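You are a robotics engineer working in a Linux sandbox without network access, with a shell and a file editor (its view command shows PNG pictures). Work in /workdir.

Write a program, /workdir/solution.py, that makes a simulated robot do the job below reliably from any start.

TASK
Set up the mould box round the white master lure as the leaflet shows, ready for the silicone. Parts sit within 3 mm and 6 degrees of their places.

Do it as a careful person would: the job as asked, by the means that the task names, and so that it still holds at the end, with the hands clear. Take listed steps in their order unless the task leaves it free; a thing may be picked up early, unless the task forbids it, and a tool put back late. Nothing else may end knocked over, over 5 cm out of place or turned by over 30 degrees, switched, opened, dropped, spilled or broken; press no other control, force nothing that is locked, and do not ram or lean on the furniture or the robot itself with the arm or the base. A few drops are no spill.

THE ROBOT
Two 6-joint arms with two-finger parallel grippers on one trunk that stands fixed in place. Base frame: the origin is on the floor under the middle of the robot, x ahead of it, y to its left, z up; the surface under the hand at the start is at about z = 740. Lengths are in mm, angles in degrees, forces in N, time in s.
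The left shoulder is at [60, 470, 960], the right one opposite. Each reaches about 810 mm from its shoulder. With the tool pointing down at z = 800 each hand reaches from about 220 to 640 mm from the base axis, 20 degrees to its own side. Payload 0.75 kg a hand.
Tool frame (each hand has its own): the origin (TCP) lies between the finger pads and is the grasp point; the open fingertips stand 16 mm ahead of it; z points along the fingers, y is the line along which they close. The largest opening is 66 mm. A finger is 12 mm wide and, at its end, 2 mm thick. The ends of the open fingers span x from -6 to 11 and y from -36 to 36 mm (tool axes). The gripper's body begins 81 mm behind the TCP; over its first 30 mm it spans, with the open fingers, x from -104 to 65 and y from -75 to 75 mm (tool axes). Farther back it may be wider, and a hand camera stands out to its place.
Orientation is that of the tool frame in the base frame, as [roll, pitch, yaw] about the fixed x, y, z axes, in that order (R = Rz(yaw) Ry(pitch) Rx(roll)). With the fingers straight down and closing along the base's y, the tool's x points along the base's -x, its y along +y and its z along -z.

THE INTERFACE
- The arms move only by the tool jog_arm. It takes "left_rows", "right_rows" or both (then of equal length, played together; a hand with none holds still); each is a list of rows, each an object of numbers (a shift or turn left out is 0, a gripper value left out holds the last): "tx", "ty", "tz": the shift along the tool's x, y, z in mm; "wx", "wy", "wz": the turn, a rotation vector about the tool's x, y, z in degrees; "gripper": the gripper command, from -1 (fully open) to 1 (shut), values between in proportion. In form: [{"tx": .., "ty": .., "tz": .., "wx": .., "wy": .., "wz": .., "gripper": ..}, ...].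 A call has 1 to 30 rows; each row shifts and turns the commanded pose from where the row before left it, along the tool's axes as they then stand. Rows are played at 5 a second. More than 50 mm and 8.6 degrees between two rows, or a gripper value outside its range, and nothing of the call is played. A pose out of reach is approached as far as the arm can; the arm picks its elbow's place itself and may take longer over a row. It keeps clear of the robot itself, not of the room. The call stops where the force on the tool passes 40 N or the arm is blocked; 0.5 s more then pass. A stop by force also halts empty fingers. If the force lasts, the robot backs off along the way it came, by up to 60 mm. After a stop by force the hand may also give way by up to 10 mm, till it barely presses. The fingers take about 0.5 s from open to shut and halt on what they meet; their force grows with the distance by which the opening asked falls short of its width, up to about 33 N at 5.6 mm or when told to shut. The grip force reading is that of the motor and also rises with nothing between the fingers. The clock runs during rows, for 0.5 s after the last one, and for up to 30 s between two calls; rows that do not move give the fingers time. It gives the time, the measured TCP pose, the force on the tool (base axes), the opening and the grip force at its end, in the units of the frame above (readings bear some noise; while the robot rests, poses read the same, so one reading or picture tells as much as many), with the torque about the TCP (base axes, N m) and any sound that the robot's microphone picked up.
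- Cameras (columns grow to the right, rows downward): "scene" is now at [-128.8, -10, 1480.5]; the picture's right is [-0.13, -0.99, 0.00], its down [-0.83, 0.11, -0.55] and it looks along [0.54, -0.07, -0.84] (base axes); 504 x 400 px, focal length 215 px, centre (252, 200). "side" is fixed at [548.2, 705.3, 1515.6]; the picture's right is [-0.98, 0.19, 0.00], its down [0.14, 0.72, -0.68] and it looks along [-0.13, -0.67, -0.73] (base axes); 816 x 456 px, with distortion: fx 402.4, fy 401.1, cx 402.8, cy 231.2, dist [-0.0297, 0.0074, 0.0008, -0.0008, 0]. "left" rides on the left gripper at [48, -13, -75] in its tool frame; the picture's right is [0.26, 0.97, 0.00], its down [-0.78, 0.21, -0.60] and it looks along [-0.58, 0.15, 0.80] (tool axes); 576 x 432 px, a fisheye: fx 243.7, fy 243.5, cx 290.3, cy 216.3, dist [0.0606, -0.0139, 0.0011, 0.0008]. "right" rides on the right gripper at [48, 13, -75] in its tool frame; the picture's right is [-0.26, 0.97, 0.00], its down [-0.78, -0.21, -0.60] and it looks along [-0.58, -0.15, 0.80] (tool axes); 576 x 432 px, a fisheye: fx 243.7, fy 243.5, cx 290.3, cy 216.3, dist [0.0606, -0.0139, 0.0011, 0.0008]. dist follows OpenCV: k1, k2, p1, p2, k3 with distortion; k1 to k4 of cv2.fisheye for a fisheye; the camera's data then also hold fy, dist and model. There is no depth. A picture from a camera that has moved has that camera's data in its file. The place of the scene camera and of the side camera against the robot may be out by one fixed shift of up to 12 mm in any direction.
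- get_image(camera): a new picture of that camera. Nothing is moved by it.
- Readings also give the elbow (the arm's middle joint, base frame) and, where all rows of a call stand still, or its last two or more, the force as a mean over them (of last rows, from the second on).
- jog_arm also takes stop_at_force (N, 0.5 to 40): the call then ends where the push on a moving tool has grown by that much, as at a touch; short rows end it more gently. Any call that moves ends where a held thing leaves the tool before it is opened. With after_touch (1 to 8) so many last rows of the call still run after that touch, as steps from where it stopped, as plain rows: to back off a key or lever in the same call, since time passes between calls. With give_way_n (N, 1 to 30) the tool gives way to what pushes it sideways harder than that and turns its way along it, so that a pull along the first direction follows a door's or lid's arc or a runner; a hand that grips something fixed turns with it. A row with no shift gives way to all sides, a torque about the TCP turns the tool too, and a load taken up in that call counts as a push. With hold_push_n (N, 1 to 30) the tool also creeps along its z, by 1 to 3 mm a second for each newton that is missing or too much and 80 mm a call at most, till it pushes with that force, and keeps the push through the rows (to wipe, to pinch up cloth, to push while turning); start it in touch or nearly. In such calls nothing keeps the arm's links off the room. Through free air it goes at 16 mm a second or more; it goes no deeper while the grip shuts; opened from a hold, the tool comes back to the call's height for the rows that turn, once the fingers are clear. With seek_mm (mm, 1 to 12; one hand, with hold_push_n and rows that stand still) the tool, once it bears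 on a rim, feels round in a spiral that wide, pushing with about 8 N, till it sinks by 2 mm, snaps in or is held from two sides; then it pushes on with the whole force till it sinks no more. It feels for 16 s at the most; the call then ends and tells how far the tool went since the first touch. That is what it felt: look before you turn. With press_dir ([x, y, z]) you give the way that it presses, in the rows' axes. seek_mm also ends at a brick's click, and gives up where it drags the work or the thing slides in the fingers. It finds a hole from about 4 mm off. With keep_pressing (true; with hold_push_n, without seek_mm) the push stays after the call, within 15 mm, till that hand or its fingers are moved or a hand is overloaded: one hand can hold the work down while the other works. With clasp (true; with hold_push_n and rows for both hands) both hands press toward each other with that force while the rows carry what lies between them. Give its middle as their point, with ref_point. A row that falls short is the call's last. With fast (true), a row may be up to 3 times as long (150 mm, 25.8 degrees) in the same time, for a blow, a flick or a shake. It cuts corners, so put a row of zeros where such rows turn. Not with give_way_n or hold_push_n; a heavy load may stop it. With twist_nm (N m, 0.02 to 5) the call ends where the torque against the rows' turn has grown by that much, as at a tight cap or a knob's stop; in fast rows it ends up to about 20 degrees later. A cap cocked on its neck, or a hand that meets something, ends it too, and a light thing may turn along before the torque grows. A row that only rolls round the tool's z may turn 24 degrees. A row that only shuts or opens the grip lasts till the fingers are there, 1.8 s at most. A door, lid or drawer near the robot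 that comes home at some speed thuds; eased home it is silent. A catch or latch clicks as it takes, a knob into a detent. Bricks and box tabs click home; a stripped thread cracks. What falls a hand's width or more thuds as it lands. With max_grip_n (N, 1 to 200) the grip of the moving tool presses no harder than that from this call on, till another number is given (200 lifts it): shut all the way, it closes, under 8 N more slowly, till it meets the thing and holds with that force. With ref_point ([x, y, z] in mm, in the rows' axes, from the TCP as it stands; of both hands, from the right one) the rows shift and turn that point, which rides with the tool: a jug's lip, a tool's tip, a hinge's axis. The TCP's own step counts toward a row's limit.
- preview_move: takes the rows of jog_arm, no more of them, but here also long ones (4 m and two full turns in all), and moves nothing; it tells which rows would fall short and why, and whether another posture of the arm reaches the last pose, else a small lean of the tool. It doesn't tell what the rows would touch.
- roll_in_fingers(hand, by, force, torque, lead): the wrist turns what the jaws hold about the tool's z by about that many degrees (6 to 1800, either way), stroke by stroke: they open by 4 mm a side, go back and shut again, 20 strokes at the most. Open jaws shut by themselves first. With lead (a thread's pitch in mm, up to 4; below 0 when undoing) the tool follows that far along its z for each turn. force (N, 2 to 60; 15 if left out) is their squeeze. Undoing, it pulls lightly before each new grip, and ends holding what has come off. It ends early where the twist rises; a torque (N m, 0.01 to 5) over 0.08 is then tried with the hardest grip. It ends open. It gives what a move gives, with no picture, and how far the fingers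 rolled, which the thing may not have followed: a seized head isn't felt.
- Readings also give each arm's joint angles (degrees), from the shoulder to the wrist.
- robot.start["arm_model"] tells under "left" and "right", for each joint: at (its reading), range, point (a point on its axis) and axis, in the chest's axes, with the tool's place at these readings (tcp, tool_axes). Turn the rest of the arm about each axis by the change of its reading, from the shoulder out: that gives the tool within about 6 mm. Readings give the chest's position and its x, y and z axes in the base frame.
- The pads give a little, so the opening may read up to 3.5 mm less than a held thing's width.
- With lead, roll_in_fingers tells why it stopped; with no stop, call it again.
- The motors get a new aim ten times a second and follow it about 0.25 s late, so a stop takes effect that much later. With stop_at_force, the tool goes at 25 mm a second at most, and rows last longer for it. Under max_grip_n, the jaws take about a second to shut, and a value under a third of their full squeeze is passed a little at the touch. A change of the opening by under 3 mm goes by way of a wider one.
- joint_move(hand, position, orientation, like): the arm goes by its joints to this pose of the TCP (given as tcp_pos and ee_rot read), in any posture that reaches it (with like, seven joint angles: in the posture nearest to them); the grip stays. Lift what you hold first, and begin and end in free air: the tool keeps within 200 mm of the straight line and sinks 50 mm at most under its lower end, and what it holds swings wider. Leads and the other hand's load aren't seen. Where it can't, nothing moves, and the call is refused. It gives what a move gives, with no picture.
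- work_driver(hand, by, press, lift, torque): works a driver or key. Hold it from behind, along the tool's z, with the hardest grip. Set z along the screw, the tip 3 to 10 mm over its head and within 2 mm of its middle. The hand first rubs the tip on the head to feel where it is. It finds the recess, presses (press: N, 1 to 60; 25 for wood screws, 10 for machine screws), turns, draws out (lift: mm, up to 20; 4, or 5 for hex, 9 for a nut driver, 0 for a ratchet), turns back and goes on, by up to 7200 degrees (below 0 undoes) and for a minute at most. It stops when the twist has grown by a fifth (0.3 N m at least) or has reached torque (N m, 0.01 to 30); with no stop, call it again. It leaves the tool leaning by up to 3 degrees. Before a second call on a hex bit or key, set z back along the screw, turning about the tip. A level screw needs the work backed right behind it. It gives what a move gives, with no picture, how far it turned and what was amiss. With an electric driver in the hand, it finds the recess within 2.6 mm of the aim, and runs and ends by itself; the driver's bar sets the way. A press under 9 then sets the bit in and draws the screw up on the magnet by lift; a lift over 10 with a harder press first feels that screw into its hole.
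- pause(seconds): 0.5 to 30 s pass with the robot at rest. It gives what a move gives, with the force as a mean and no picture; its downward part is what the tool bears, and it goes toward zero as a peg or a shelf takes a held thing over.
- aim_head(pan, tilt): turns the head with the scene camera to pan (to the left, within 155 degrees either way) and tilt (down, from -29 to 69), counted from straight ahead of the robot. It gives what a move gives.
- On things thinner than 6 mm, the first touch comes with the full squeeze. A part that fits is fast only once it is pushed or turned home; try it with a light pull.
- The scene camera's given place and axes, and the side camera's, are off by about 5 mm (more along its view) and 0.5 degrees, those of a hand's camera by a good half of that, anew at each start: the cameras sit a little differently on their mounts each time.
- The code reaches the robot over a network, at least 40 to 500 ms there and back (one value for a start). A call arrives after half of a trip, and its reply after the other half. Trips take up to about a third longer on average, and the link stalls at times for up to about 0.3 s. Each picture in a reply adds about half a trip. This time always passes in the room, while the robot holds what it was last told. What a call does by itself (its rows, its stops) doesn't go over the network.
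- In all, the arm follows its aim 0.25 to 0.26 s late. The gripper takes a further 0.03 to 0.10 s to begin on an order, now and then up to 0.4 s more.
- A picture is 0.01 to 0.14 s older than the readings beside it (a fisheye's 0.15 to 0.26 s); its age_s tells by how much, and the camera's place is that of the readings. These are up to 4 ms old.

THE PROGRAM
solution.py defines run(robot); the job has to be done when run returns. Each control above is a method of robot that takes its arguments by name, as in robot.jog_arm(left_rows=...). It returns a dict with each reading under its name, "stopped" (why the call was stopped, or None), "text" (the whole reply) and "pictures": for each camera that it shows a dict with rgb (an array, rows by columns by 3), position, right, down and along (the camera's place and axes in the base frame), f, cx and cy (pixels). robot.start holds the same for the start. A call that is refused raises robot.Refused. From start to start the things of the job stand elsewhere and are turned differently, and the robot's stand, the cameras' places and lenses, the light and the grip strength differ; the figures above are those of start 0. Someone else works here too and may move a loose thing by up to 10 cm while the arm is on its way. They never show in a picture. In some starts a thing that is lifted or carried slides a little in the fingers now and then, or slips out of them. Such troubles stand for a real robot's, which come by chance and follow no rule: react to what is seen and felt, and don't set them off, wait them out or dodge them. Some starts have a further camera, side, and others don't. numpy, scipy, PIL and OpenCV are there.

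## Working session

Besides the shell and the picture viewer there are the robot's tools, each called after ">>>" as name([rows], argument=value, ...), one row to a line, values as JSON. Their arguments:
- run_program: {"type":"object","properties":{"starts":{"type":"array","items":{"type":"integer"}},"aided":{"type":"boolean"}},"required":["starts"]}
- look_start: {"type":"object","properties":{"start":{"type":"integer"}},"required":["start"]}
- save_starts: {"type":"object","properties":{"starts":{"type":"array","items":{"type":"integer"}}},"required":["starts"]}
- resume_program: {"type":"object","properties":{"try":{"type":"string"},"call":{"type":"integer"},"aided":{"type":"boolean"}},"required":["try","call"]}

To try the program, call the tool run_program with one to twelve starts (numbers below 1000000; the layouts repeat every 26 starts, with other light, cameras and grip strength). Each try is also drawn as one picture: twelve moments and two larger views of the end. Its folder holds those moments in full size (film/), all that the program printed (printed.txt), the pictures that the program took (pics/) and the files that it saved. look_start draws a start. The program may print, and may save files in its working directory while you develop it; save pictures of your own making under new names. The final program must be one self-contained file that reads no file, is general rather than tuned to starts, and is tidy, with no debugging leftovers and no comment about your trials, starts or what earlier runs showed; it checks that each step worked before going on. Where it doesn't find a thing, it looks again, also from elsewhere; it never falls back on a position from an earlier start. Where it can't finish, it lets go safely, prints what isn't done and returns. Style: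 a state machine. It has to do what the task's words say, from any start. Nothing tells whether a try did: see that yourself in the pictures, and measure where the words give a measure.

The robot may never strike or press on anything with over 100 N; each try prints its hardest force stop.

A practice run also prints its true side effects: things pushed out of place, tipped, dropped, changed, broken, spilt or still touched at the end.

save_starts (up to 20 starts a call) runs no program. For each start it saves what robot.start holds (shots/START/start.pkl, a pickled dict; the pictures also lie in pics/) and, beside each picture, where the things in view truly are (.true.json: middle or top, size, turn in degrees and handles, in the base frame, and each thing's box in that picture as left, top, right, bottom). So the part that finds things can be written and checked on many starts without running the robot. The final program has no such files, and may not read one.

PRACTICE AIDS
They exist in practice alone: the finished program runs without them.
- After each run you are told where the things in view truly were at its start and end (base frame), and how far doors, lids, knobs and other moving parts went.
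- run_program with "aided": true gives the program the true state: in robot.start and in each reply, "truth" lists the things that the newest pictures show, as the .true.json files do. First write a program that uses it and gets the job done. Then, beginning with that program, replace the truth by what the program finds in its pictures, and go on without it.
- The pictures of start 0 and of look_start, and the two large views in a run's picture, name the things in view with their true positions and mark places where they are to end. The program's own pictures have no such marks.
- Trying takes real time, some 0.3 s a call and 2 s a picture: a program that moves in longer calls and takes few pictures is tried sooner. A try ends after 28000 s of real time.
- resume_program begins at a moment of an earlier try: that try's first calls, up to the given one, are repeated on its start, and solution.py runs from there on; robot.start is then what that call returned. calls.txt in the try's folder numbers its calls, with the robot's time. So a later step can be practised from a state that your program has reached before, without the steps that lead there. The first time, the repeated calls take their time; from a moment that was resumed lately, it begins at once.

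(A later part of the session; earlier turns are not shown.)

```bash
cd /workdir; cat parts/55_calibration.py parts/57_finder.py parts/90_dev.py
```

```text
# ---------------------------------------------------------------- calibration

def calibrate_mount(arm, views):
    """Finds where the camera sits on the hand from the open fingers that it sees."""
    fixed = [copy.copy(view) for view in views]
    for view in fixed:
        view.arm, view.pose = None, arm.told_mount
    spread = spread_about(np.eye(4), arm.told_mount, (2.5, 2.5, 2.5, .15, .15, .2))
    match = locate(finger_outline(views[0].opening), np.eye(4), fixed, spread, tries=3)
    if match.score > .6:
        arm.mount = inv(match.pose) @ arm.told_mount


class Calibration:
    """Adjusts the arms' errors and the places of flat landmarks together, to fit all sightings of them."""

    ARM_PRIOR = np.repeat([3, 3, 1.5, .3, .5], 3)
    LANDMARK_PRIOR = np.array([25, 25, 8.])
    NOISE = np.diag([.4, .4, .4, .1, .1, .1]) ** 2

    def __init__(self, arms, landmarks):
        self.arms, self.landmarks, self.sightings = list(arms), dict(landmarks), []
        self.prior = np.r_[np.tile(self.ARM_PRIOR, 2), np.tile(self.LANDMARK_PRIOR, len(landmarks))]
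        self.values, self.covariance = np.zeros(len(self.prior)), np.diag(self.prior ** 2)

    def columns(self, name):
        first = 30 + 3 * list(self.landmarks).index(name)
        return slice(first, first + 3)

    def pose_of(self, name):
        x, y, yaw = self.values[self.columns(name)]
        return nudge(self.landmarks[name], np.array([x, y, 0, 0, 0, yaw]))

    def slopes(self, arm, joints, name):
        """How the landmark seems to step aside, in its own axes, with each of the unknowns."""
        T, J, first = self.pose_of(name), np.zeros((6, len(self.values))), 15 * self.arms.index(arm)
        J[:, first:first + 6] = tool_jacobian(arm.hand, joints + arm.errors[:6], T[:3, 3])
        J[:, first + 6:first + 12] = np.eye(6)
        J[:3, first + 9:first + 12] = np.radians(np.cross(np.eye(3), T[:3, 3] - shoulder(arm.hand))).T
        J[:3, first + 12:first + 15] = arm.tool_at(joints)[:3, :3]
        J[:, self.columns(name)] = -np.eye(6)[:, [0, 1, 5]]
        return np.kron(np.eye(2), T[:3, :3].T) @ J

    def spread(self, view, name):
        J = self.slopes(view.arm, view.joints, name)
        return np.linalg.cholesky(J @ self.covariance @ J.T + 4 * self.NOISE)

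    def add(self, view, name, match):
        doubt = 2 * np.linalg.inv(match.information + 1e-4 * np.eye(6)) + self.NOISE
        self.sightings.append((view.arm, view.joints, name, inv(view.tool) @ match.pose, np.linalg.inv(doubt)))
        for _ in range(3):
            self.adjust()

    def adjust(self):
        H, slope = np.diag(self.prior ** -2), self.values / self.prior ** 2
        for arm, joints, name, seen, weight in self.sightings:
            miss, J = gap(self.pose_of(name), arm.tool_at(joints) @ seen), self.slopes(arm, joints, name)
            weight = weight / np.sqrt(1 + miss @ weight @ miss / 12)
            H, slope = H + J.T @ weight @ J, slope + J.T @ weight @ miss
        self.covariance = np.linalg.inv(H)
        self.values = self.values - self.covariance @ slope
        for i, arm in enumerate(self.arms):
            arm.errors = self.values[15 * i:15 * i + 15]

    def sight(self, view, name, shape, blockers=()):
        """Looks for a landmark in a view and learns from it if it is plainly there."""
        match = locate(shape, self.pose_of(name), [view.arm.place_view(view)], self.spread(view, name), blockers, tries=2)
        plain = match.count > 80 and match.score > .55
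        if plain:
            self.add(view, name, match)
        return plain


# ---------------------------------------------------------------- finding things

def ramp(x, low, high):
    return np.clip((x - low) / (high - low), 0, 1)


def table_tint(views):
    """The colour that a camera gives to the grey table."""
    points = np.array(list(itertools.product(range(300, 700, 12), range(-600, 460, 12), [TABLE])))
    tints = []
    for view in views:
        seen = view.colours(view.project(points[view.sees(points, grow=4)])[None])[0]
        seen = seen[seen[:, 2] > np.percentile(seen[:, 2], 90) - .35]
        tints.append(np.median(seen[seen[:, 1] < np.percentile(seen[:, 1], 30) + .06], 0))
    return np.median(tints, 0)


def blurred(image, millimetres):
    return cv2.GaussianBlur(image, (0, 0), millimetres / Overhead.PITCH)


def paleness(red, yellow, light):
    around = cv2.morphologyEx(blurred(light, 2), cv2.MORPH_OPEN, np.ones((35, 35), np.uint8))
    return ramp(light - around, .06, .25) * ramp(-yellow, -.16, -.08)


def glint(red, yellow, light):
    detail = np.abs(light - blurred(light, 3))
    return ramp(blurred(detail * ramp(-yellow, -.3, -.15), 3), .01, .09)


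STAINS = {
    'plate': lambda red, yellow, light: ramp(-red - yellow, .02, .14) * ramp(-light, 0, .3) * ramp(red - yellow, -.2, -.1),
    'wood': lambda red, yellow, light: ramp(yellow, .08, .17) * ramp(red, .04, .1),
    'bed': lambda red, yellow, light: ramp(yellow - red, .22, .36) * ramp(-red, .1, .2),
    'wedge': lambda red, yellow, light: ramp(red - .8 * yellow, .28, .5),
    'peg': lambda red, yellow, light: ramp(yellow - 1.5 * red, .1, .28) * ramp(yellow, .3, .55) * ramp(red, -.05, .05),
    'wall': lambda red, yellow, light: ramp(red, .3, .42) * ramp(yellow - .6 * red, -.05, .08) * ramp(red - .55 * yellow, 0, .1),
    'print': lambda red, yellow, light: ramp(np.abs(light - blurred(light, 18)), .04, .16),
    'lure': paleness, 'post': glint}


class Overhead:
    """Views laid flat on a level plane, leaving out where they show the given things."""

    PITCH = 1.5

    def __init__(self, views, low, high, z, things=()):
        xs, ys = (np.arange(a, b, self.PITCH) for a, b in zip(low, high))
        self.points = np.stack(np.meshgrid(xs, ys, [z], indexing='ij'), -1)[:, :, 0]
        self.layers, coarse = [], self.points[1::3, 1::3]
        for view in views:
            sight = coarse - view.eye
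            ground = view.eye + sight * (view.eye[2] - TABLE - 1) / (view.eye[2] - z)
            seen = view.sees(ground.reshape(-1, 3), things, 3).reshape(coarse.shape[:2])
            weight = seen * (view.eye[2] - z) / norm(sight, axis=-1) ** 3 * 1e5
            if weight.max() > .3:
                pixels = cv2.resize(view.project(coarse), None, fx=3, fy=3)[:len(xs), :len(ys)]
                weight = cv2.resize(weight, None, fx=3, fy=3)[:len(xs), :len(ys)]
                self.layers.append(((view.colours(pixels) - view.arm.tint).astype(np.float32), weight.astype(np.float32) ** 2))
        self.points = self.points[:3 * coarse.shape[0], :3 * coarse.shape[1]]

    def stain(self, name):
        """How much each spot looks like the named stuff, the nearer views counting more."""
        total, weights = np.zeros((2, *self.points.shape[:2]), np.float32)
        for colours, weight in self.layers:
            total += weight * STAINS[name](*np.moveaxis(colours, -1, 0))
            weights += weight
        return total / (weights + .02)

    def peaks(self, name, outline, yaws, count, least, allowed=1):
        """The places and turns at which an outline best takes in the stain."""
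        stain, size = self.stain(name), int(norm(outline, axis=1).max() / self.PITCH) + 10
        merit, best_yaw = np.zeros((2, *stain.shape), np.float32)
        for yaw in yaws:
            inside = np.zeros((2 * size + 1, 2 * size + 1), np.float32)
            cv2.fillPoly(inside, [np.round(outline @ rz(yaw)[1::-1, :2].T / self.PITCH + size).astype(np.int32)], 1)
            around = cv2.dilate(inside, np.ones((15, 15), np.uint8)) - inside
            fit = cv2.filter2D(stain, -1, inside / inside.sum() - .5 * around / around.sum(), borderType=cv2.BORDER_CONSTANT) * allowed
            best_yaw[fit > merit], merit = yaw, np.maximum(fit, merit)
        found = []
        while len(found) < count and merit.max() > least:
            at = np.unravel_index(merit.argmax(), merit.shape)
            found.append(Match(pose(rz(best_yaw[at]), self.points[at]), score=merit[at]))
            near = np.abs(apply(inv(found[-1].pose), self.points)[..., :2]) < 1.3 * np.abs(outline).max(0) + 5
            merit[near.all(-1)] = 0
        return found


WORKSPACE = np.array([(225., -720), (870, 560)])


def rough_landmarks(views):
    """First guesses at the plate and the two boards."""
    overhead = Overhead(views, (270, -650), (720, 500), BOARD + 5)
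    plates = overhead.peaks('plate', rectangle(135, 60), range(0, 180, 5), 1, .05)
    boards = overhead.peaks('wood', rectangle(145, 120), range(-40, 41, 4), 2, .3)
    if len(plates) + len(boards) < 3:
        raise Setback('the plate and the two boards were not all seen')
    walls = overhead.stain('wall')
    boards.sort(key=lambda board: walls[norm(overhead.points - board.pose[:3, 3], axis=-1) < 120].mean())
    return {name: pose(peak.pose[:3, :3], (*peak.pose[:2, 3], z)) for name, peak, z in zip(
        LANDMARKS, plates + boards, (TABLE + PLATE_TOP, BOARD, BOARD))}


def nearest_views(views, point, count, blockers=()):
    seeing = [view for view in views if view.sees((point + np.r_[np.eye(3), -np.eye(3)] * 6), blockers).mean() > .6]
    return sorted(seeing, key=lambda view: norm(view.eye - point))[:count]


def merit(match):
    return match.score * match.count / (match.count + 15)


def best_match(shape, guesses, views, sigmas, blockers=(), finalists=3):
    """Fits a shape from each guess roughly, and the most promising of them exactly."""
    rough = [search(shape, T, views, upright_spread(T, sigmas), blockers, (1, .4), 400) for T in guesses]
    best = sorted(rough, key=lambda m: -m.score)[:finalists]
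    return max((locate(shape, m.pose, views, upright_spread(m.pose, np.array(sigmas) * .5), blockers) for m in best), key=merit)


def find_surroundings(scene, views):
    """Adds the table with the wall at its right end, and the leaflet that stands behind the plate."""
    blockers = scene.things()
    corners = [shift(x, y, TABLE) for x in range(220, 400, 50) for y in range(-770, -580, 50)]
    scene.fixtures['room'] = ROOM, best_match(ROOM, corners, views, (20, 20, 0, 0, 0, .7), blockers).pose
    behind = scene.pose_of('plate')[:2, 3] + np.array([(80, -450), (450, 450)])
    for peak in Overhead(views, *behind, BOARD, blockers).peaks('print', rectangle(50, LEAFLET_HALF), range(-24, 25, 4), 1, .02):
        feet = [shift(0, 0, TABLE - BOARD) @ peak.pose @ shift(x, y, 0) for x in (-90, -70, -50) for y in (-25, 25)]
        facing = sorted(views, key=lambda view: -Edges(view, LEAFLET, feet[2]).count)[:6]
        scene.fixtures['leaflet'] = LEAFLET, best_match(LEAFLET, feet, facing, (10, 20, 0, 0, 0, 4), blockers, 4).pose


def find_plate(scene, views):
    """Looks for the plate all over the table."""
    for peak in Overhead(views, *WORKSPACE, BOARD + 10).peaks('plate', rectangle(135, 60), range(0, 180, 5), 1, .03):
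        guesses = [pose(peak.pose[:3, :3] @ R, (*peak.pose[:2, 3], TABLE + PLATE_TOP)) for R in turns(2)]
        T = min(guesses, key=lambda T: angle(T[:3, 0], scene.pose_of('plate')[:3, 0]))
        scene.move('plate', best_match(PLATE, [T] * 4, views, (8, 8, 0, 0, 0, 3)).pose)


def follow_board(scene, name, view):
    """Brings a board and the parts on it up to date from a view; tells whether it was plainly seen."""
    shape, T = scene.fixtures[name]
    match = locate(shape, T, [view], upright_spread(T, (4, 4, .5, .2, .2, 1.5)), scene.things([name]), 3)
    plain = match.score > .5 and match.count > 60
    if plain:
        scene.move(name, T @ step(gap(T, match.pose) * FLAT))
    return plain


Look = collections.namedtuple('Look', 'stain height outline yaws attitudes')
HALF_TURN = range(0, 180, 6)
LOOKS = {'bed': [Look('bed', 18, rectangle(100, 29), HALF_TURN, turns(2))],
         'lure': [Look('lure', 12, circle(1) * (72, 17), HALF_TURN, turns(2))],
         'wedge': [Look('wedge', 12, circle(11), [0], turns(12) + [R @ rx(s * 100) for R in turns(8) for s in (1, -1)])],
         'peg': [Look('peg', 13, circle(5), [0], turns(1) + [R @ ry(90) for R in turns(10)])],
         'post': [Look('post', 58, circle(12), [0], turns(16)[:4]), Look('post', 17, rectangle(31, 11), HALF_TURN, [ry(90)])],
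         'long wall': [Look('wall', 40, rectangle(97, 8), HALF_TURN, turns(1)), Look('wall', 8, rectangle(97, 25), HALF_TURN, [rx(90)])],
         'short wall': [Look('wall', 40, rectangle(26, 8), HALF_TURN, turns(1)), Look('wall', 8, rectangle(26, 25), HALF_TURN, [rx(90)])]}
LABEL = Shape([block((-141, -112), (-46, 46), (-9, 1))])


def rest_on(ground, kind, T):
    """The pose let down onto the ground, and whether the ground is level under it."""
    points = apply(T, kind.cloud)
    floors = np.maximum(ground.floor(points), TABLE)
    return shift(0, 0, floors.mean() - points[:, 2].min()) @ T, np.ptp(floors) < 1


def fit_resting(scene, kind, guesses, views, doubt, but=()):
    """The best fit of a part that rests near one of the guessed poses."""
    blockers = scene.things(but)
    ground = Obstacles(blockers)
    rested = [rest_on(ground, kind, T) for T in guesses]
    views = nearest_views(views, rested[0][0][:3, 3] + 3 * Z, 4, blockers)
    if not views:
        return Match(guesses[0])
    turn = min(12, 80 * doubt / kind.shape.radius)
    lean = 0 if all(level for _, level in rested) else 4
    match = best_match(kind.shape, [T for T, _ in rested], views, (doubt, doubt, .5 + lean, .5 + lean, .5 + lean, turn), blockers)
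    T, level = rest_on(ground, kind, match.pose)
    if level:
        upright = max(np.r_[np.eye(3), -np.eye(3)] @ T[:3, :3].T, key=lambda axis: axis[2])
        T = rest_on(ground, kind, pose(turn_onto(upright, Z) @ T[:3, :3], T[:3, 3]))[0]
    lean = (2 if kind.name == 'lure' else .3) if level else 5
    return locate(kind.shape, T if level else match.pose, views, upright_spread(T, (2, 2, .6 if level else 2, lean, lean, 3)), blockers)


def refit(scene, part, views, doubt):
    """A closer fit of a part that is already known; a lying peg is tried both ways round."""
    kind, blockers = part.kind, scene.things([part])
    lean = 2 if kind.name == 'lure' else .5
    sigmas = (doubt, doubt, .8, lean, lean, min(8, 60 * doubt / kind.shape.radius))
    yaws = (0, 180) if kind.name == 'peg' and abs(part.pose[2, 2]) < .5 else (0,)
    near = max((locate(kind.shape, T, views, upright_spread(T, sigmas), blockers, 3)
                for T in (nudge(part.pose, np.r_[0, 0, 0, 0, 0, yaw]) for yaw in yaws)), key=merit)
    around = [shift(x, y, 0) @ near.pose for radius in (1.5, 3) for x, y in circle(radius * doubt, count=int(4 * radius))]
    far = best_match(kind.shape, around, views, sigmas, blockers, 4)
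    return far if merit(far) > merit(near) + .05 else near


def candidates(scene, kind, look, views, count, on_plate):
    """Where the pictures have a part's colour and outline, on the table or else on the plate."""
    if on_plate:
        corners = apply(scene.pose_of('plate'), PLATE.corners)[:, :2]
        known = [(part.kind.shape, part.pose) for part in scene.parts if LOOKS[part.kind.name][0].stain == look.stain]
        overhead = Overhead(views, corners.min(0) - 60, corners.max(0) + 60, TABLE + 2 * PLATE_TOP + 6 + look.height, known)
        return overhead.peaks(look.stain, look.outline, look.yaws, count, .08)
    known = scene.things(['room', *LANDMARKS] + [part for part in scene.parts if 'wall' in part.kind.name != look.stain == 'post'])
    if look.stain in ('lure', 'post'):
        known += [scene.fixtures['plate']] + [(LABEL, scene.pose_of(name)) for name in ('parts board', 'walls board')]
    overhead = Overhead(views, *WORKSPACE, TABLE + look.height, known)
    floors = Obstacles([scene.fixtures['room']]).floor(overhead.points.reshape(-1, 3))
    on_table = (floors.round() == TABLE).reshape(overhead.points.shape[:2]).astype(np.uint8)
    return overhead.peaks(look.stain, look.outline, look.yaws, count, .08, cv2.erode(on_table, np.ones((9, 9), np.uint8)))


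def find_parts(scene, kind, views, count, on_plate=(False,)):
    """Matches for up to so many parts of a kind that the scene does not hold yet, the best first."""
    matches = []
    for look, where in itertools.product(LOOKS[kind.name], on_plate):
        for peak in candidates(scene, kind, look, views, count + 2, where):
            matches.append(fit_resting(scene, kind, [peak.pose @ pose(R) for R in look.attitudes], views, 4))
            matches[-1].score *= min(1, .5 + 1.5 * peak.score)
    found, known = [], [(kind.shape, part.pose) for part in scene.parts if part.kind is kind]
    for match in sorted(matches, key=lambda m: -m.score):
        taken = known + [(kind.shape, other.pose) for other in found]
        if match.score > .42 and not (taken and Obstacles(taken).distance(apply(match.pose, kind.cloud * .6)).min() < 0):
            found.append(match)
    return found[:count]




# ================================================================ DEV ONLY
import resource, pickle, time, os, sys, traceback
np.set_printoptions(suppress=True, linewidth=220, precision=1, floatmode='fixed')
DEV = dict(limit=1500, skip=())
_LOG, _EV, _S = open('log.txt', 'w', buffering=1), [], dict(clock=0, truth=[], calls=0, pics=0, job=None, t0=time.time())
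_NAMES = {'parting bed': 'bed', 'master lure': 'lure', 'sprue wedge': 'wedge', 'brass key peg': 'peg', 'grooved corner post': 'post',
          'long mould wall': 'long wall', 'short mould wall': 'short wall', 'mould plate': 'plate'}
_SH = {id(k.shape): n for n, k in KINDS.items()} | {id(s): n for n, s in LANDMARKS.items()} | {id(ROOM): 'room', id(LEAFLET): 'leaflet'}
def _note(*a): print('%6.1f c%d' % (_S['clock'], _S['calls']), *a, file=_LOG)
class _Stop(Exception): pass
class _Proxy:
    def __init__(s, r): s.r, s.start, s.Refused = r, r.start, r.Refused
    def __getattr__(s, n):
        def call(**k):
            if _S['clock'] > DEV['limit']: raise _Stop()
            r = getattr(s.r, n)(**k); _S['calls'] += 1; _S['clock'] = r.get('clock', _S['clock']); _S['truth'] = r.get('truth') or _S['truth']
            if n == 'get_image': _S['pics'] += 1
            if r.get('stopped') or 'seek_mm' in k or 'short by' in r['text'] or 'heard' in r['text'] or 'sound' in r['text']:
                _note('   !', n, r.get('stopped'), ' / '.join(l for l in r['text'].split('\n') if not l.startswith(('left_', 'right_', 'chest', 'head', 'clock', 'truth')))[:420])
            _EV.append(('call', _S['calls'], n, {a: b for a, b in k.items() if 'rows' not in a}, {a: b for a, b in r.items() if a not in ('pictures', 'text', 'truth')}))
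            return r
        return call
def _true(name, T):
    c = [t for t in _S['truth'] if _NAMES.get(t['name']) == name]
    return min(c, key=lambda t: norm(T[:3, 3] - t['centre'])) if c else None
def _rel(name, T):
    """truth of a part against its seat, in the true plate's frame"""
    t, p, P = _true(name, T), _true('plate', T), _S['job'].scene.fixtures['plate'][1]
    if not t or not p: return 'T?'
    return 'TRUE %s t%d' % (np.array(t['centre']) - p['centre'] - (T[:3, 3] - P[:3, 3]), t['tilt'])
_look = Arm.look
def _look2(s):
    v = _look(s); v.n = _S['pics']; v.call = _S['calls']
    _EV.append(('view', v.n, s.hand, v.joints, v.opening, v.pose.copy(), s.mount, s.tint, cv2.imencode('.jpg', v.rgb, [1, 96])[1], (v.focal, v.centre, v.dist), _S['truth'])); return v
Arm.look = _look2
_locate = locate
def locate(shape, T, views, spread, blockers=(), tries=1):
    m = _locate(shape, T, views, spread, blockers, tries)
    if len(views) == 1 and hasattr(views[0], 'n'): _EV.append(('match', views[0].n, _SH.get(id(shape)), T, m.pose, m.score, m.count, views[0].pose.copy(), spread)); _S['m', _SH.get(id(shape))] = m
    return m
def _wrap(name, after):
    f = getattr(Job, name)
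    def g(s, *a, **k):
        _S['job'] = s
        try: r = f(s, *a, **k)
        except Setback as e:
            if name.upper() in State.__members__: _note(name.upper(), 'SETBACK', e, 'p%d' % _S['pics'])
            raise
        after(s, r); return r
    setattr(Job, name, g)
def _sc(n): m = _S.get(('m', n)); return '%.2f/%d' % (m.score, m.count) if m else '-'
def _survey(s, r):
    _note('SURVEY', 'p%d' % _S['pics'], len(s.calibration.sightings), 'sightings', s.calibration.values[:30], 'real %.0f' % (time.time() - _S['t0']), os.cpu_count())
    for n, (_, T) in s.scene.fixtures.items(): _note('  ', n, T[:3, 3], '%.1f' % heading(T[:, 0]))
    _note('  ', *['%s %s t%.0f;' % (p.kind.name, p.pose[:3, 3].round().astype(int), angle(p.pose[:3, 2], Z)) for p in s.scene.parts])
    _EV.append(('scene', {n: T for n, (_, T) in s.scene.fixtures.items()}, [(p.kind.name, p.pose) for p in s.scene.parts], s.calibration.values))
    s.scene.steps = [st for st in s.scene.steps if st[0].kind.name not in DEV['skip']]
def _choose(s, r):
    if r is State.APPROACH: _note('CHOOSE', s.part.kind.name, s.part.pose[:3, 3], '->', s.place and s.place.poses[0][:2, 3], *['%s tilt%.0f%s o%.0f%s' % (x.arm.hand[0], angle(x.tool[:3, 2], -Z) * np.sign(-x.tool[2, 0]), ' SKEW%s' % x.askew[3:] if x.askew.any() else '', x.opening, apply(x.grip, TIP).round().astype(int)) for x in s.stops])
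def _hold(s): return gap(shift(TIP), s.arm.hold @ s.stops[0].grip @ shift(TIP))
def _approach(s, r):
    t = _true(s.part.kind.name, s.part.pose); _note('APPROACH', r.name, 'p%d' % _S['pics'], _sc(s.part.kind.name), s.part.pose[:3, 3], t and t['centre'])
_wrap('survey', _survey); _wrap('choose', _choose); _wrap('approach', _approach)
_wrap('check_hold', lambda s, r: _S.__setitem__('hold', 'hold %s %s o%.1f' % (_hold(s), _sc(s.part.kind.name), s.arm.opening)))
_wrap('grasp', lambda s, r: _note('GRASP', 'p%d' % _S['pics'], _S['hold'], 'F', s.arm.reply[s.arm.hand + '_grasp_force']))
def _seat(s): return s.scene.base_of(s.place) @ s.seat_pose
_wrap('hover', lambda s, r: _note('    hover', -s.offset(s.drift @ _seat(s))))
_wrap('sink', lambda s, r: _note('    sink ', -s.offset(s.drift @ _seat(s)), 'F', s.arm.reply[s.arm.hand + '_wrist_force']))
_wrap('observe_seat', lambda s, r: _note('  obs p%d' % _S['pics'], -s.offset(r), _sc('plate'), _S['hold'], _rel(s.part.kind.name, _seat(s))))
for _n in ('search', 'carry', 'seat', 'set_down', 'inspect', 'recover', 'finish'): _wrap(_n, lambda s, r, n=_n: n in ('carry', 'seat') or _note(n.upper(), r and r.name, 'p%d' % _S['pics']))
_wrap('check', lambda s, r: _note('CHECK', s.part.kind.name, 'p%d' % _S['pics'], _sc(s.part.kind.name), _rel(s.part.kind.name, s.part.pose)))
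_judge = Job.judge
def _judge2(s, part, views):
    m, ok = _judge(s, part, views); off = misfit(part.kind, m.pose, part.pose)
    _note('  judge', part.kind.name, ok, '%.2f/%d' % (m.score, m.count), -off, np.array(foot_moves(part.kind, part.pose, off)), _sc('plate'), _rel(part.kind.name, part.pose)); return m, ok
Job.judge = _judge2
_slide = Job.slide
def _slide2(s, tool, **k):
    _slide(s, tool, **k)
    if sys._getframe(1).f_code.co_name == 'tuck_in': _note('    tuck', gap(s.drift @ _seat(s), s.arm.tool @ s.arm.hold), 'F', s.arm.reply[s.arm.hand + '_wrist_force'])
Job.slide = _slide2
def run(robot):
    try: Job(_Proxy(robot)).run()
    except _Stop: _note('TIME UP')
    except Exception: _note(traceback.format_exc()); print(traceback.format_exc()[-150:])
    finally:
        pickle.dump(_EV, open('ev.pkl', 'wb')); j = _S['job']
        print('placed', sum(p.part is not None for p in j.scene.places), 'clock', _S['clock'], 'real %.0f cpu %.0f' % (time.time() - _S['t0'], time.process_time()), 'pics', _S['pics'], 'MB', resource.getrusage(0).ru_maxrss // 1024)
```

```bash
cd /workdir; cat parts/60_planner.py; cat build.sh
```

```text
# ---------------------------------------------------------------- planning

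CRUISE = 835.
EXTRA_LEG = 5.
TAKING, LEAVING = (16, 10, 6), (10, 7, 4.5)


class Stop(collections.namedtuple('Stop', 'arm pose grip askew width opening')):
    """A part's pose with the grip on it and the step by which the open fingers are askew to that."""

    @property
    def tool(self):
        return self.pose @ self.grip @ at_tip(self.askew)


def posture_costs(arm, tools, widths, floor, rise):
    """What speaks against each tool pose, apart from the things round it."""
    low = np.array([(x, s * y, z, r) for s in (1, -1) for x, y, z, r in (
        (-1.2, 2, 16, 0), (9, 2, 16, 0), (17.5, 30, -51, 10), (-27, 9, -57, 0))] + [(50, 0, -88, 18), (-88, 0, -108, 18)])
    above = (tools[..., 2, :3] @ low[:, :3].T + tools[..., 2, 3:] - low[:, 3]).min(-1) - np.abs(tools[..., 2, 1]) * widths / 2 - floor
    lean = np.degrees(np.arccos(np.clip(-tools[..., 2, 2], -1, 1)))
    awkward = np.maximum(strain(arm.joints_for(tools)), strain(arm.joints_for(shift(0, 0, rise) @ tools), 5))
    return np.where(above > -.6, awkward + (lean / 40) ** 2, np.inf)


def elbow_room(obstacles, arm, tool, width, margins):
    """The best opening with which to come down to, or go up from, a grip, and the cost of its tightness."""
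    way = [shift(0, 0, z) @ tool for z in (0, 6, 14, 28, RISE)]
    body = obstacles.from_body(arm.hand, way[::2])
    if body < 3:
        return width, np.inf
    closed, options = obstacles.from_fingers(way[:1], width), []
    for margin in margins:
        opening = min(FULLY_OPEN, width + margin)
        room = min(closed, obstacles.from_fingers(way, opening))
        options.append(((max(4 - room, 0) / 2.2) ** 2 + (margins[0] - margin) / 8 if room > -.7 else np.inf, opening))
        if room >= min(4, closed):
            break
    cost, opening = min(options)
    return opening, cost + (max(14 - body, 0) / 7) ** 2


class Station:
    """Poses at which a part may be taken or left, with the cost of each arm, symmetry and grip there."""

    def __init__(self, kind, poses, arms, obstacles, margins, held=None, skews=None):
        self.kind, self.poses, self.arms, self.obstacles, self.margins = kind, np.array(poses), arms, obstacles, margins
        self.grips, self.widths = (kind.grips, kind.widths) if held is None else (held[0][None], np.array([held[1]]))
        self.skews = np.zeros((len(poses), 3)) if skews is None else np.array(skews)
        holds = kind.symmetries[:, None] @ self.grips @ shift(TIP)
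        self.costs = np.zeros((len(arms), len(poses), *holds.shape[:2]), np.float32)
        for some in (slice(first, first + 40) for first in range(0, len(poses), 40)):
            floors = (self.poses[some, 2, :3] @ kind.cloud.T + self.poses[some, 2, 3:]).min(1)[:, None, None]
            tips = self.poses[some, None, None] @ holds
            tips[..., :3, :3] = np.array([rot(w) for w in self.skews[some]])[:, None, None] @ tips[..., :3, :3]
            for a, arm in enumerate(arms):
                self.costs[a, some] = posture_costs(arm, tips @ shift(-TIP), self.widths, floors, kind.rise)
        self.costs += (norm(self.skews, axis=1) / 7 + 3 * self.skews.any(1))[:, None, None]
        self.best, self.stops = self.costs.min(2), {}

    def stop(self, a, k, g):
        """The stop for these choices; None if it had yet to be checked for room, which may have changed its cost."""
        s = self.costs[a, k, :, g].argmin()
        if (a, k, s, g) in self.stops:
            return self.stops[a, k, s, g]
        T, skew = self.poses[k] @ self.kind.symmetries[s], np.radians(norm(self.skews[k]))
        width = self.widths[g] / np.cos(skew) + 10 * np.tan(skew)
        stop = Stop(self.arms[a], T, self.grips[g], np.r_[0, 0, 0, self.skews[k] @ (T @ self.grips[g])[:3, :3]], self.widths[g], None)
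        opening, cost = elbow_room(self.obstacles, stop.arm, stop.tool, width, self.margins)
        self.stops[a, k, s, g] = stop._replace(opening=opening)
        self.costs[a, k, s, g] += cost if opening > width + 3 else np.inf
        self.best[a, k, g] = self.costs[a, k, :, g].min()
        return None

    def cheapest(self):
        while self.best.size and np.isfinite(self.best.min()):
            found = self.stop(*np.unravel_index(self.best.argmin(), self.best.shape))
            if found:
                return found
        return None


def taking_station(scene, arms, part, but=()):
    kind, lying = part.kind, abs(part.pose[2, 2]) < .5
    skews = [Z * skew for skew in kind.skews if lying or kind.name != 'post' or abs(skew) < 20]
    skews += [part.pose[:3, 0] * roll for roll in kind.rolls[1:]]
    return Station(kind, [part.pose] * len(skews), arms, Obstacles(scene.things([part, *but])), TAKING, skews=skews)


def free_spots(scene, part, count=1200):
    """Poses on bare, level ground in which the part stands upright, or lies as it does now."""
    kind, ground, found = part.kind, Obstacles(scene.things([part])), []
    for R in [np.eye(3)] + [part.pose[:3, :3]] * int(abs(part.pose[2, 2]) < .5):
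        cloud = kind.cloud @ R.T
        foot = np.vstack([cloud[:, :2] + 14 * unit(cloud[:, :2]), cloud[::3, :2], cloud[::3, :2] / 2, (0, 0)])
        xy = np.r_[RNG.uniform((260, -200), (600, 200), (3 * count, 2)), RNG.uniform((260, -520), (660, 460), (2 * count, 2))]
        spots = np.array([pose(rz(RNG.uniform(0, 360)), (x, y, 0)) for x, y in RNG.permutation(xy)])
        points = (foot @ spots[:, :2, :2].transpose(0, 2, 1) + spots[:, None, :2, 3]).reshape(-1, 2)
        floors = ground.floor(points).reshape(len(spots), -1)
        level = (np.ptp(floors, axis=1) < .5) & np.isin(floors[:, 0].round(), (TABLE, BOARD))
        spots[:, 2, 3] = floors[:, 0] - cloud[:, 2].min()
        found += list(spots[level][:max(150, 2 * count * 105 // (len(kind.symmetries) * len(kind.grips)))] @ pose(R))
    return found


def cheapest_chain(start, seat, spots=None):
    """The cost and the stops of the best way to the seat, by up to two spots where the part is set down between."""
    grip_costs = start.kind.grip_costs
    while True:
        held, rested = [start.best.min(1) + grip_costs], []
        for _ in range(2 if spots and len(spots.poses) else 0):
            rested.append((held[-1][:, None] + spots.best).min((0, 2)) + EXTRA_LEG)
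            held.append((rested[-1][:, None] + spots.best).min(1) + grip_costs)
        totals = np.array(held) + seat.best.min(1)
        if not np.isfinite(totals.min()):
            return np.inf, []
        legs, a, g = np.unravel_index(totals.argmin(), totals.shape)
        chain = [(seat, a, seat.best[a, :, g].argmin(), g)]
        for leg in reversed(range(legs)):
            k = (rested[leg] + spots.best[a, :, g]).argmin()
            chain.append((spots, a, k, g))
            a, g = np.unravel_index((held[leg] + spots.best[:, k]).argmin(), held[leg].shape)
            chain.append((spots, a, k, g))
        chain.append((start, a, start.best[a, :, g].argmin(), g))
        stops = [station.stop(a, k, g) for station, a, k, g in reversed(chain)]
        if all(stops):
            return totals.min(), stops


def plan(scene, arms, parts, places):
    """Shares out the parts among the places; gives part, place and stops for the one to do first."""
    starts = [taking_station(scene, arms, part) for part in parts]
    around = Obstacles(scene.things(parts if len(parts) == 1 else ()))
    seats = [Station(place.kind, scene.seats(place), arms, around, LEAVING) for place in places]
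    chains = [[cheapest_chain(start, seat) for seat in seats] for start in starts]
    costs = np.array([[min(cost, 2 * EXTRA_LEG + 4) for cost, _ in row] for row in chains])
    for i, j in sorted(zip(*linear_sum_assignment(costs)), key=lambda pair: -costs[pair]):
        cost, stops = chains[i][j]
        if cost > EXTRA_LEG + 1:
            spots = Station(parts[i].kind, free_spots(scene, parts[i]), arms, starts[i].obstacles, TAKING[:2])
            cost, stops = cheapest_chain(starts[i], seats[j], spots)
        if stops:
            return parts[i], places[j], stops
    return None


def plan_clearing(scene, arms, part):
    """A loose neighbour that keeps the hands from a part, with the stops that take it well out of the way."""
    loose = sorted((other for other in scene.parts if not other.place), key=lambda other: norm(other.pose[:3, 3] - part.pose[:3, 3]))
    for other in loose[1:4] * (not taking_station(scene, arms, part).cheapest()):
        if taking_station(scene, arms, part, [other]).cheapest():
            busy = np.array([thing.pose[:3, 3] for thing in scene.parts])
            spots = sorted(free_spots(scene, other), key=lambda T: -norm(busy - T[:3, 3], axis=1).min())
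            start = taking_station(scene, arms, other)
            stops = cheapest_chain(start, Station(other.kind, spots[:len(spots) // 3], arms, start.obstacles, TAKING[:2]))[1]
            if stops:
                return other, None, stops
    return None


def carried_points(arm):
    tips = [TIP + (x, y, 0) for x in (-5, 5) for y in (-35, 35)]
    return np.vstack([tips, apply(arm.hold, arm.part.kind.cloud)]) if arm.part else np.array(tips)


def raised(arm, q, height):
    """The posture straight above q in which all that the hand carries is at least so high."""
    T = arm.tool_at(q)
    lift = height - apply(T, carried_points(arm))[:, 2].min()
    if lift < 3:
        return q
    q = arm.joints_for(shift(0, 0, lift) @ T)
    stretch = max(24 - q[2], 0)
    return np.clip(q + stretch * np.array([0, -.5, 1, 0, -.5, 0]), (-170, -90, 0, -170, 14, -172), (170, 90, 160, 170, 112, 172))


def way_room(obstacles, arm, postures):
    """The least distance from anything that the hand keeps on its way through the postures."""
    tools = [arm.tool_at(a + (b - a) * share) for a, b in zip(postures, postures[1:])
             for share in np.linspace(0, 1, 2 + int(np.abs(b - a).max() / 2.5))]
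    carried = obstacles.distance(np.vstack([apply(T, carried_points(arm)) for T in tools])).min()
    return min(carried, obstacles.from_fingers(tools, arm.opening), obstacles.from_body(arm.hand, tools))


def route(scene, arm, goal):
    """Joint waypoints that lead over everything to the goal."""
    obstacles, ways = Obstacles(scene.things([arm.part])), []
    ends = min(way_room(obstacles, arm, [q, q]) for q in (arm.joints, goal))
    far = norm(arm.tool_at(goal)[:3, 3] - arm.tool[:3, 3]) > 40 or np.abs(goal - arm.joints).max() > 12
    for detour, height in itertools.product((0, .5, 1), (0, CRUISE, CRUISE + 40, CRUISE + 90)[int(far):]):
        first, last = raised(arm, arm.joints, height), raised(arm, goal, height)
        middle = raised(arm, (first + last) / 2 * (1 - detour) + detour * np.r_[(first + last)[0] / 2, arm.home[1:3], (first + last)[3:] / 2], height)
        way = [first, *[middle] * (detour > 0), last, last, goal]
        room = way_room(obstacles, arm, [arm.joints] + way)
        crossing = way_room(obstacles, arm, way[:-1])
        if room > min(8, ends - 1.5) and crossing > (18 if far else min(8, ends - 1.5)):
            return way
        ways.append((min(room + 8, crossing), way))
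    room, way = max(ways, key=lambda option: option[0])
    if room < 4:
        raise Setback('there is no clear way for the arm')
    return way


def viewpoint(scene, arms, points, distances, but=()):
    """The arm and posture that show the most of the points, from the nearest."""
    options = []
    for arm in arms:
        leans = RNG.normal(size=(500, 2)) * 20
        R = Rotation.from_rotvec(np.c_[leans, np.zeros(500)], degrees=True) * Rotation.from_rotvec(RNG.uniform(-180, 180, (500, 1)) * Z, degrees=True)
        tools = np.tile(np.eye(4), (500, 1, 1))
        tools[:, :3, :3] = R.as_matrix() @ DOWN
        ahead = np.c_[np.full(500, 30), np.zeros(500), RNG.uniform(*distances, 500) - 75]
        tools[:, :3, 3] = RNG.choice(points, 500) - np.einsum('nij,nj->ni', tools[:, :3, :3], ahead)
        costs = strain(arm.joints_for(tools))
        options += [(arm, tools[i], costs[i]) for i in np.flatnonzero(costs < 2)[:120]]

    def gain(option, blockers=()):
        arm, tool, cost = option
        view = arm.imagine(tool)
        near = np.minimum(1.2 * distances[0] / norm(points - view.eye, axis=1), 1) ** 2
        return (view.sees(points, blockers, 2) * near).sum() / (1 + .15 * cost)

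    obstacles = Obstacles(scene.things())
    clear = (o for o in sorted(options, key=gain, reverse=True)
             if min(obstacles.from_fingers([o[1]], FULLY_OPEN), obstacles.from_body(o[0].hand, [o[1]])) > 20)
    best = max(itertools.islice(clear, 12), key=lambda o: gain(o, scene.things(but)), default=None)
    return best and best[:2]


#!/bin/bash
cd /workdir; if [ "$1" = final ]; then cat parts/[0-8]*.py > solution.py; else cat parts/[0-9]*.py > solution.py; echo "DEV.update($1)" >> solution.py; fi; python3 -m py_compile solution.py && wc -l solution.py
```

```bash
cd /workdir; for s in 1 17 22; do echo == $s; cut -c1-330 runs/013_start$s/log.txt | grep -v tuck; done
```

```text
== 1
  90.4 c42 SURVEY p18 25 sightings [-0.9  0.1  0.2  3.5 -1.1 -1.4 -0.1 -0.6  0.9  0.1 -0.5  0.0 -0.5  0.3  0.1 -0.1  0.6 -0.1 -1.5  0.9 -3.2  0.0  0.7  1.5 -0.1 -0.4 -0.0 -0.1 -0.5 -0.4] real 195 2
  90.4 c42    robot [0.0 0.0 0.0] 0.0
  90.4 c42    plate [ 461.9 -124.8  751.2] 91.4
  90.4 c42    parts board [487.9 256.2 749.0] -10.5
  90.4 c42    walls board [ 500.8 -418.6  749.0] -0.5
  90.4 c42    room [ 292.0 -699.3  740.0] -0.5
  90.4 c42    leaflet [727.1 -82.9 740.0] -15.6
  90.4 c42    short wall [ 486 -363  777] t0; short wall [ 485 -473  777] t0; long wall [ 551 -419  777] t0; long wall [ 616 -420  777] t0; bed [404 272 758] t0; lure [722 244 751] t4; wedge [450  47 750] t0; peg [532 128 760] t2; peg [460 294 760] t0; peg [371 350 759] t0; peg [631 360 751] t0; post [ 458 -328  780] t0; post [ 
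  90.4 c42 CHOOSE bed [403.6 271.6 757.6] -> [0.0 0.0] l tilt-40 o66[-35   0  -1] l tilt-40 o66[-35   0  -1]
 126.7 c45 APPROACH GRASP p19 0.96/371 [405.1 272.7 757.8] [401.0, 276.0, 757.0]
 137.4 c53 GRASP p21 hold [ 0.4  0.2  2.3 -0.9  0.1  1.3] 0.98/266 o57.9 F 25.9
 143.1 c55   obs p22 [-2.5  1.8 38.0  0.6  0.4 -0.3] 0.99/126 hold [ 0.6  0.1  2.1 -1.2 -0.1  1.1] 0.98/264 o57.9 TRUE [-1.0  2.0 38.0] t1
 145.7 c57   obs p23 [-1.3  0.6  7.6  0.5  0.6 -0.1] 0.99/134 hold [ 0.6  0.2  2.1 -1.4 -0.2  0.9] 0.98/264 o57.9 TRUE [0.0 1.0 8.0] t1
 158.9 c67   judge bed True 0.95/371 [ 0.5 -0.4  0.2 -0.0  0.3 -0.0] [0.6 0.4] 0.96/248 TRUE [ 0.0 -1.0  0.0] t0
 158.9 c67 CHECK bed p24 0.95/371 TRUE [-0.2 -0.8  0.0] t0
 158.9 c67 CHOOSE lure [721.9 244.4 750.9] -> [-9.5  1.7] l tilt42 SKEW[ -9.9  -1.0 -11.2] o54[ 8  0 -1] l tilt40 o50[ 8  0 -1] r tilt0 o52[-10   0  -1] r tilt0 o46[-10   0  -1]
 167.2 c69 APPROACH CHOOSE p25 0.19/132 [721.9 244.4 750.9] [714.0, 197.0, 749.0]
 181.6 c75 SEARCH CHOOSE p28
 181.6 c75 CHOOSE lure [716.4 171.2 748.3] -> [-9.5  1.7] l tilt43 SKEW[-20.5  -0.6 -21.9] o61[ 8  0 -1] l tilt40 o50[ 8  0 -1] r tilt0 o52[-10   0  -1] r tilt0 o46[-10   0  -1]
 191.2 c77 APPROACH GRASP p29 0.85/153 [714.6 173.2 748.8] [712.0, 177.0, 749.0]
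 201.8 c85    ! jog_arm stopped in row 5 (left hand): the held thing left the tool; the commanded pose is now the measured one left joints allow a turn about the tool's z of: [140.0, -210.0] / stopped in row 5 (left hand): the held thing left the tool; the commanded pose is now the measured one
 201.8 c85 GRASP SETBACK the hand was stopped p30
 207.2 c88 RECOVER CHOOSE p30
 220.5 c93   judge bed True 0.91/643 [ 0.3 -0.4  0.1  0.1  0.2  0.1] [0.6 0.4] 0.92/227 TRUE [-0.2 -0.8  0.0] t0
 220.5 c93 INSPECT CHOOSE p32
 240.0 c101 SEARCH CHOOSE p35
 240.0 c101 CHOOSE lure [726.3 166.1 750.4] -> [-9.5  1.7] l tilt45 SKEW[-10.7  -0.0 -10.5] o54[ 8  0 -1] l tilt45 o50[ 8  0 -1] r tilt0 o52[-10   0  -1] r tilt0 o46[-10   0  -1]
 250.1 c103 APPROACH GRASP p36 0.91/141 [725.8 167.0 750.5] [722.0, 173.0, 749.0]
 261.1 c111    ! jog_arm stopped in row 5 (left hand): the held thing left the tool; the commanded pose is now the measured one left joints allow a turn about the tool's z of: [130.0, -210.0] / stopped in row 5 (left hand): the held thing left the tool; the commanded pose is now the measured one
 261.1 c111 GRASP SETBACK the hand was stopped p37
 266.2 c114 RECOVER CHOOSE p37
 284.1 c120   judge bed True 0.86/677 [ 0.2 -0.4 -0.4  0.2 -0.8  0.2] [0.7 0.3] 0.89/272 TRUE [-0.2 -0.8  0.0] t0
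 284.1 c120 INSPECT CHOOSE p39
 302.1 c127 SEARCH CHOOSE p42
 302.1 c127 CHOOSE lure [730.2 166.2 749.6] -> [-9.5  1.7] l tilt46 SKEW[-21.5  -0.5 -20.9] o61[ 8  0 -1] l tilt45 o50[ 8  0 -1] r tilt0 o52[-10   0  -1] r tilt0 o46[-10   0  -1]
 312.3 c129 APPROACH GRASP p43 0.84/153 [727.5 168.5 750.3] [725.0, 173.0, 749.0]
 324.4 c138 GRASP p45 hold [-6.4  0.1  5.9 -0.6 -0.8 -1.5] 0.65/97 o28.8 F 26.7
 330.3 c139 TIME UP
== 17
  80.6 c39 SURVEY p17 27 sightings [ 0.6 -0.3  0.1 -3.1  0.2  2.7  0.0 -0.5  0.9  0.3  0.2 -0.0  0.9 -0.1  0.6 -0.4 -0.1 -0.0  1.7 -0.3 -1.3 -0.0  0.4  1.0 -0.0  0.1 -0.0 -0.1  1.2 -0.2] real 192 2
  80.6 c39    robot [0.0 0.0 0.0] 0.0
  80.6 c39    plate [438.9   0.8 751.2] 154.2
  80.6 c39    parts board [452.5 271.2 749.0] 0.2
  80.6 c39    walls board [ 454.8 -359.7  749.0] 0.1
  80.6 c39    room [ 249.3 -643.9  740.0] 0.1
  80.6 c39    leaflet [680.8   7.5 740.0] -12.7
  80.6 c39    short wall [ 440 -305  777] t0; short wall [ 440 -415  777] t0; long wall [ 505 -360  777] t0; long wall [ 570 -359  777] t0; bed [367 271 757] t0; lure [714 315 750] t5; wedge [571 138 750] t0; peg [559 418 751] t0; peg [430 209 760] t0; peg [313 208 759] t0; peg [448 383 760] t0; post [ 330 -276  780] t0; post [ 
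  80.6 c39 CHOOSE bed [367.2 270.7 756.6] -> [0.0 0.0] l tilt10 o66[ 0  0 -1] l tilt10 o66[ 0  0 -1]
 118.3 c42 APPROACH GRASP p18 0.98/301 [366.4 269.7 757.4] [368.0, 267.0, 757.0]
 128.8 c50 GRASP p20 hold [-1.0 -0.0 -1.0 -0.1  0.1 -0.0] 0.96/274 o57.7 F 28.1
 135.0 c52   obs p21 [-1.5  0.7 40.8  0.9  1.1  0.2] 1.00/28 hold [-0.9 -0.3  0.1 -0.0  1.2 -0.3] 0.88/274 o57.7 TRUE [-2.0  0.0 39.0] t0
 137.7 c54   obs p22 [-2.2  1.3  7.0 -0.1 -0.2 -0.0] 0.97/87 hold [-0.6 -0.2  1.1  0.1  0.4 -0.2] 0.97/274 o57.7 TRUE [-2.0  2.0  6.0] t0
 151.5 c64   judge bed True 1.00/283 [ 0.0 -0.6 -0.2  0.4 -0.1 -0.0] [0.6 0.1] 0.99/150 TRUE [0.0 0.0 0.0] t0
 151.5 c64 CHECK bed p23 1.00/283 TRUE [-0.0  0.3  0.0] t0
 151.5 c64 CHOOSE lure [714.0 315.3 750.3] -> [-9.5  1.7] l tilt-38 SKEW[ 18.4   2.1 -23.6] o63[-10   0  -1] l tilt-40 o52[-10   0  -1] l tilt-10 o52[-10   0   2] l tilt-10 o46[-10   0   2]
 160.1 c66 APPROACH GRASP p24 0.87/156 [711.6 314.1 749.8] [714.0, 309.0, 749.0]
 172.2 c75 GRASP p26 hold [-0.4 -0.1  5.1 -0.9  5.5  5.4] 0.70/129 o31.3 F 28.4
 187.4 c82 SET_DOWN CHECK p27
 187.4 c83 CHECK lure p28 0.92/158 TRUE [1.3 0.3 1.7] t2
 187.4 c83 CHOOSE lure [357.5 265.6 756.6] -> [-9.5  1.7] l tilt-10 o52[-10   0   2] l tilt-10 o46[-10   0   2]
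 197.8 c87 APPROACH GRASP p29 0.86/156 [359.7 265.1 756.5] [359.0, 262.0, 758.0]
 209.5 c95    ! jog_arm stopped in row 4 (left hand): the held thing left the tool; the commanded pose is now the measured one left joints allow a turn about the tool's z of: [130.0, -210.0] / stopped in row 4 (left hand): the held thing left the tool; the commanded pose is now the measured one
 209.5 c95 GRASP SETBACK the hand was stopped p30
 214.5 c98 RECOVER CHOOSE p30
 236.5 c105   judge bed True 0.91/717 [ 0.2 -0.5 -0.2 -0.2 -0.0  0.1] [0.7 0.0] 0.98/224 TRUE [-0.0  0.3  0.0] t0
 236.5 c105 INSPECT CHOOSE p32
 251.2 c111 SEARCH CHOOSE p35
 251.2 c111 CHOOSE lure [369.8 268.0 757.3] -> [-9.5  1.7] l tilt-9 o52[-10   0   2] l tilt-10 o46[-10   0   2]
 257.0 c113 APPROACH GRASP p36 0.85/156 [370.7 267.1 755.4] [370.0, 263.0, 758.0]
 268.7 c122 GRASP p38 hold [ 1.4  0.2 -3.2 -0.5 -0.5 -0.3] 0.84/138 o35.0 F 27.9
 284.2 c129 SET_DOWN CHECK p39
 284.2 c130 CHECK lure p40 0.86/158 TRUE [ 1.4 -1.2 -0.2] t2
 284.2 c130 CHOOSE lure [503.5 440.1 749.5] -> [-9.5  1.7] l tilt-11 o52[-10   0   2] l tilt-10 o46[-10   0   2]
 288.7 c133 APPROACH GRASP p41 0.84/156 [503.8 439.9 749.4] [505.0, 435.0, 749.0]
 300.2 c141    ! jog_arm stopped in row 4 (left hand): the held thing left the tool; the commanded pose is now the measured one left joints allow a turn about the tool's z of: [170.0, -170.0] / stopped in row 4 (left hand): the held thing left the tool; the commanded pose is now the measured one
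 300.2 c141 GRASP SETBACK the hand was stopped p42
 305.2 c144 RECOVER CHOOSE p42
 326.1 c151   judge bed True 0.72/750 [ 0.6 -0.5 -1.0 -0.9  0.5  0.0] [ 0.9 -0.4] 0.94/317 TRUE [-0.0  0.3  0.0] t0
 326.1 c151 INSPECT CHOOSE p44
 333.2 c152 TIME UP
== 22
  87.3 c45 SURVEY p19 29 sightings [-0.1 -0.0 -0.3 -0.4  0.8 -3.7 -0.0 -1.7  0.3  0.1  0.1  0.0 -1.1 -0.2  0.1  1.1  0.5 -0.9 -3.0 -0.0  0.9  0.0  1.7 -0.0 -0.0  0.0  0.0 -0.2 -0.5 -0.1] real 211 2
  87.3 c45    robot [0.0 0.0 0.0] 0.0
  87.3 c45    plate [ 540.3 -121.0  751.2] 98.7
  87.3 c45    parts board [554.8 209.2 749.0] -6.3
  87.3 c45    walls board [ 564.3 -411.3  749.0] 3.3
  87.3 c45    room [ 354.1 -697.6  740.0] 0.8
  87.3 c45    leaflet [794.8 -81.5 740.0] -0.5
  87.3 c45    short wall [ 546 -357  777] t0; short wall [ 552 -467  777] t0; long wall [ 614 -408  777] t0; long wall [ 679 -405  777] t0; bed [408 273 756] t11; lure [680 337 750] t3; wedge [575 341 755] t13; peg [745 226 751] t0; peg [414   8 750] t0; peg [534 256 759] t0; peg [535 103 759] t0; post [ 438 -320  780] t0; post 
  87.3 c45 CHOOSE bed [407.8 273.2 755.7] -> [0.0 0.0] l tilt-14 o66[ 0  0 -1] l tilt-10 o66[ 0  0 -1] r tilt10 o66[ 0  0 -1] r tilt10 o66[ 0  0 -1]
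 125.1 c48 APPROACH GRASP p20 0.99/295 [407.5 273.6 755.6] [407.0, 273.0, 756.0]
 133.9 c56 GRASP p22 hold [-0.9  0.0 -0.4 -0.5 -0.0 -0.0] 0.94/268 o57.7 F 33.1
 150.3 c64 SET_DOWN CHECK p23
 150.3 c65 CHECK bed p24 0.58/305 TRUE [-1.1  1.2  5.5] t3
 150.3 c65 CHOOSE bed [422.4 -30.2 748.8] -> [0.0 0.0] r tilt9 o66[ 0  0 -1] r tilt10 o66[ 0  0 -1]
 161.3 c68 APPROACH GRASP p25 0.56/303 [419.2 -30.2 750.3] [419.0, -30.0, 754.0]
 170.5 c76 GRASP p27 hold [-3.2 -0.0 -4.1  0.6 -3.2  0.2] 0.92/290 o57.7 F 33.1
 183.1 c83 SET_DOWN CHECK p28
 183.1 c84 CHECK bed p29 0.57/317 TRUE [1.6 0.3 4.0] t4
 183.1 c84 CHOOSE bed [398.7 -12.3 750.3] -> [0.0 0.0] r tilt10 o66[ 0  0 -1] r tilt10 o66[ 0  0 -1]
 185.8 c86 APPROACH GRASP p30 0.50/310 [398.7 -12.2 751.3] [398.0, -13.0, 754.0]
 194.8 c94 GRASP p32 hold [-3.0  0.0 -3.8  0.7 -3.0  0.3] 0.91/289 o57.7 F 33.3
 198.3 c96   obs p33 [-2.0 -0.5 40.7 -0.2  0.1  0.3] 1.00/27 hold [-3.0  0.0 -4.0  0.9 -2.9  0.3] 0.88/291 o57.7 TRUE [-2.0 -1.0 41.0] t1
 200.3 c98   obs p34 [ 0.1 -1.2  9.9 -0.3  0.6 -0.2] 0.99/84 hold [-3.0  0.0 -4.0  0.8 -2.9  0.4] 0.93/291 o57.7 TRUE [ 0.0 -2.0 10.0] t1
 212.1 c108   judge bed True 0.93/301 [ 0.4  0.1 -0.0 -0.1 -0.1  0.0] [0.5 0.2] 0.98/152 TRUE [0.0 0.0 0.0] t0
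 212.1 c108 CHECK bed p35 0.93/301 TRUE [-0.2 -0.1  0.0] t0
 212.1 c108 CHOOSE lure [679.7 336.7 750.1] -> [-9.5  1.7] l tilt17 o52[-10   0   2] l tilt15 o52[-10   0   2] r tilt-10 o52[-10   0   2] r tilt-10 o46[-10   0   2]
 222.5 c111 APPROACH GRASP p36 0.90/127 [677.2 336.2 749.9] [677.0, 335.0, 749.0]
 232.2 c119    ! jog_arm stopped in row 4 (left hand): the held thing left the tool; the commanded pose is now the measured one left joints allow a turn about the tool's z of: [190.0, -150.0] / stopped in row 4 (left hand): the held thing left the tool; the commanded pose is now the measured one
 232.2 c119 GRASP SETBACK the hand was stopped p37
 237.0 c122 RECOVER CHOOSE p37
 249.6 c127   judge bed True 0.92/740 [ 0.0  0.7 -0.4  0.1 -1.0 -0.1] [0.8 0.1] 0.99/248 TRUE [-0.2 -0.1  0.0] t0
 249.6 c127 INSPECT CHOOSE p39
 278.7 c137 SEARCH CHOOSE p42
 278.7 c137 CHOOSE lure [685.5 333.3 749.6] -> [-9.5  1.7] l tilt17 o52[-10   0   2] l tilt15 o52[-10   0   2] r tilt-10 o52[-10   0   2] r tilt-10 o46[-10   0   2]
 287.3 c139 APPROACH GRASP p43 0.90/117 [685.7 332.7 749.3] [684.0, 331.0, 749.0]
 296.8 c147    ! jog_arm stopped in row 5 (left hand): the held thing left the tool; the commanded pose is now the measured one left joints allow a turn about the tool's z of: [190.0, -160.0] / stopped in row 5 (left hand): the held thing left the tool; the commanded pose is now the measured one
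 296.8 c147 GRASP SETBACK the hand was stopped p44
 301.6 c150 RECOVER CHOOSE p44
 314.1 c155   judge bed True 0.91/607 [ 0.3  0.5 -0.7  0.1 -1.0 -0.0] [0.8 0.0] 0.99/203 TRUE [-0.2 -0.1  0.0] t0
 314.1 c155 INSPECT CHOOSE p46
 332.1 c160 TIME UP
```

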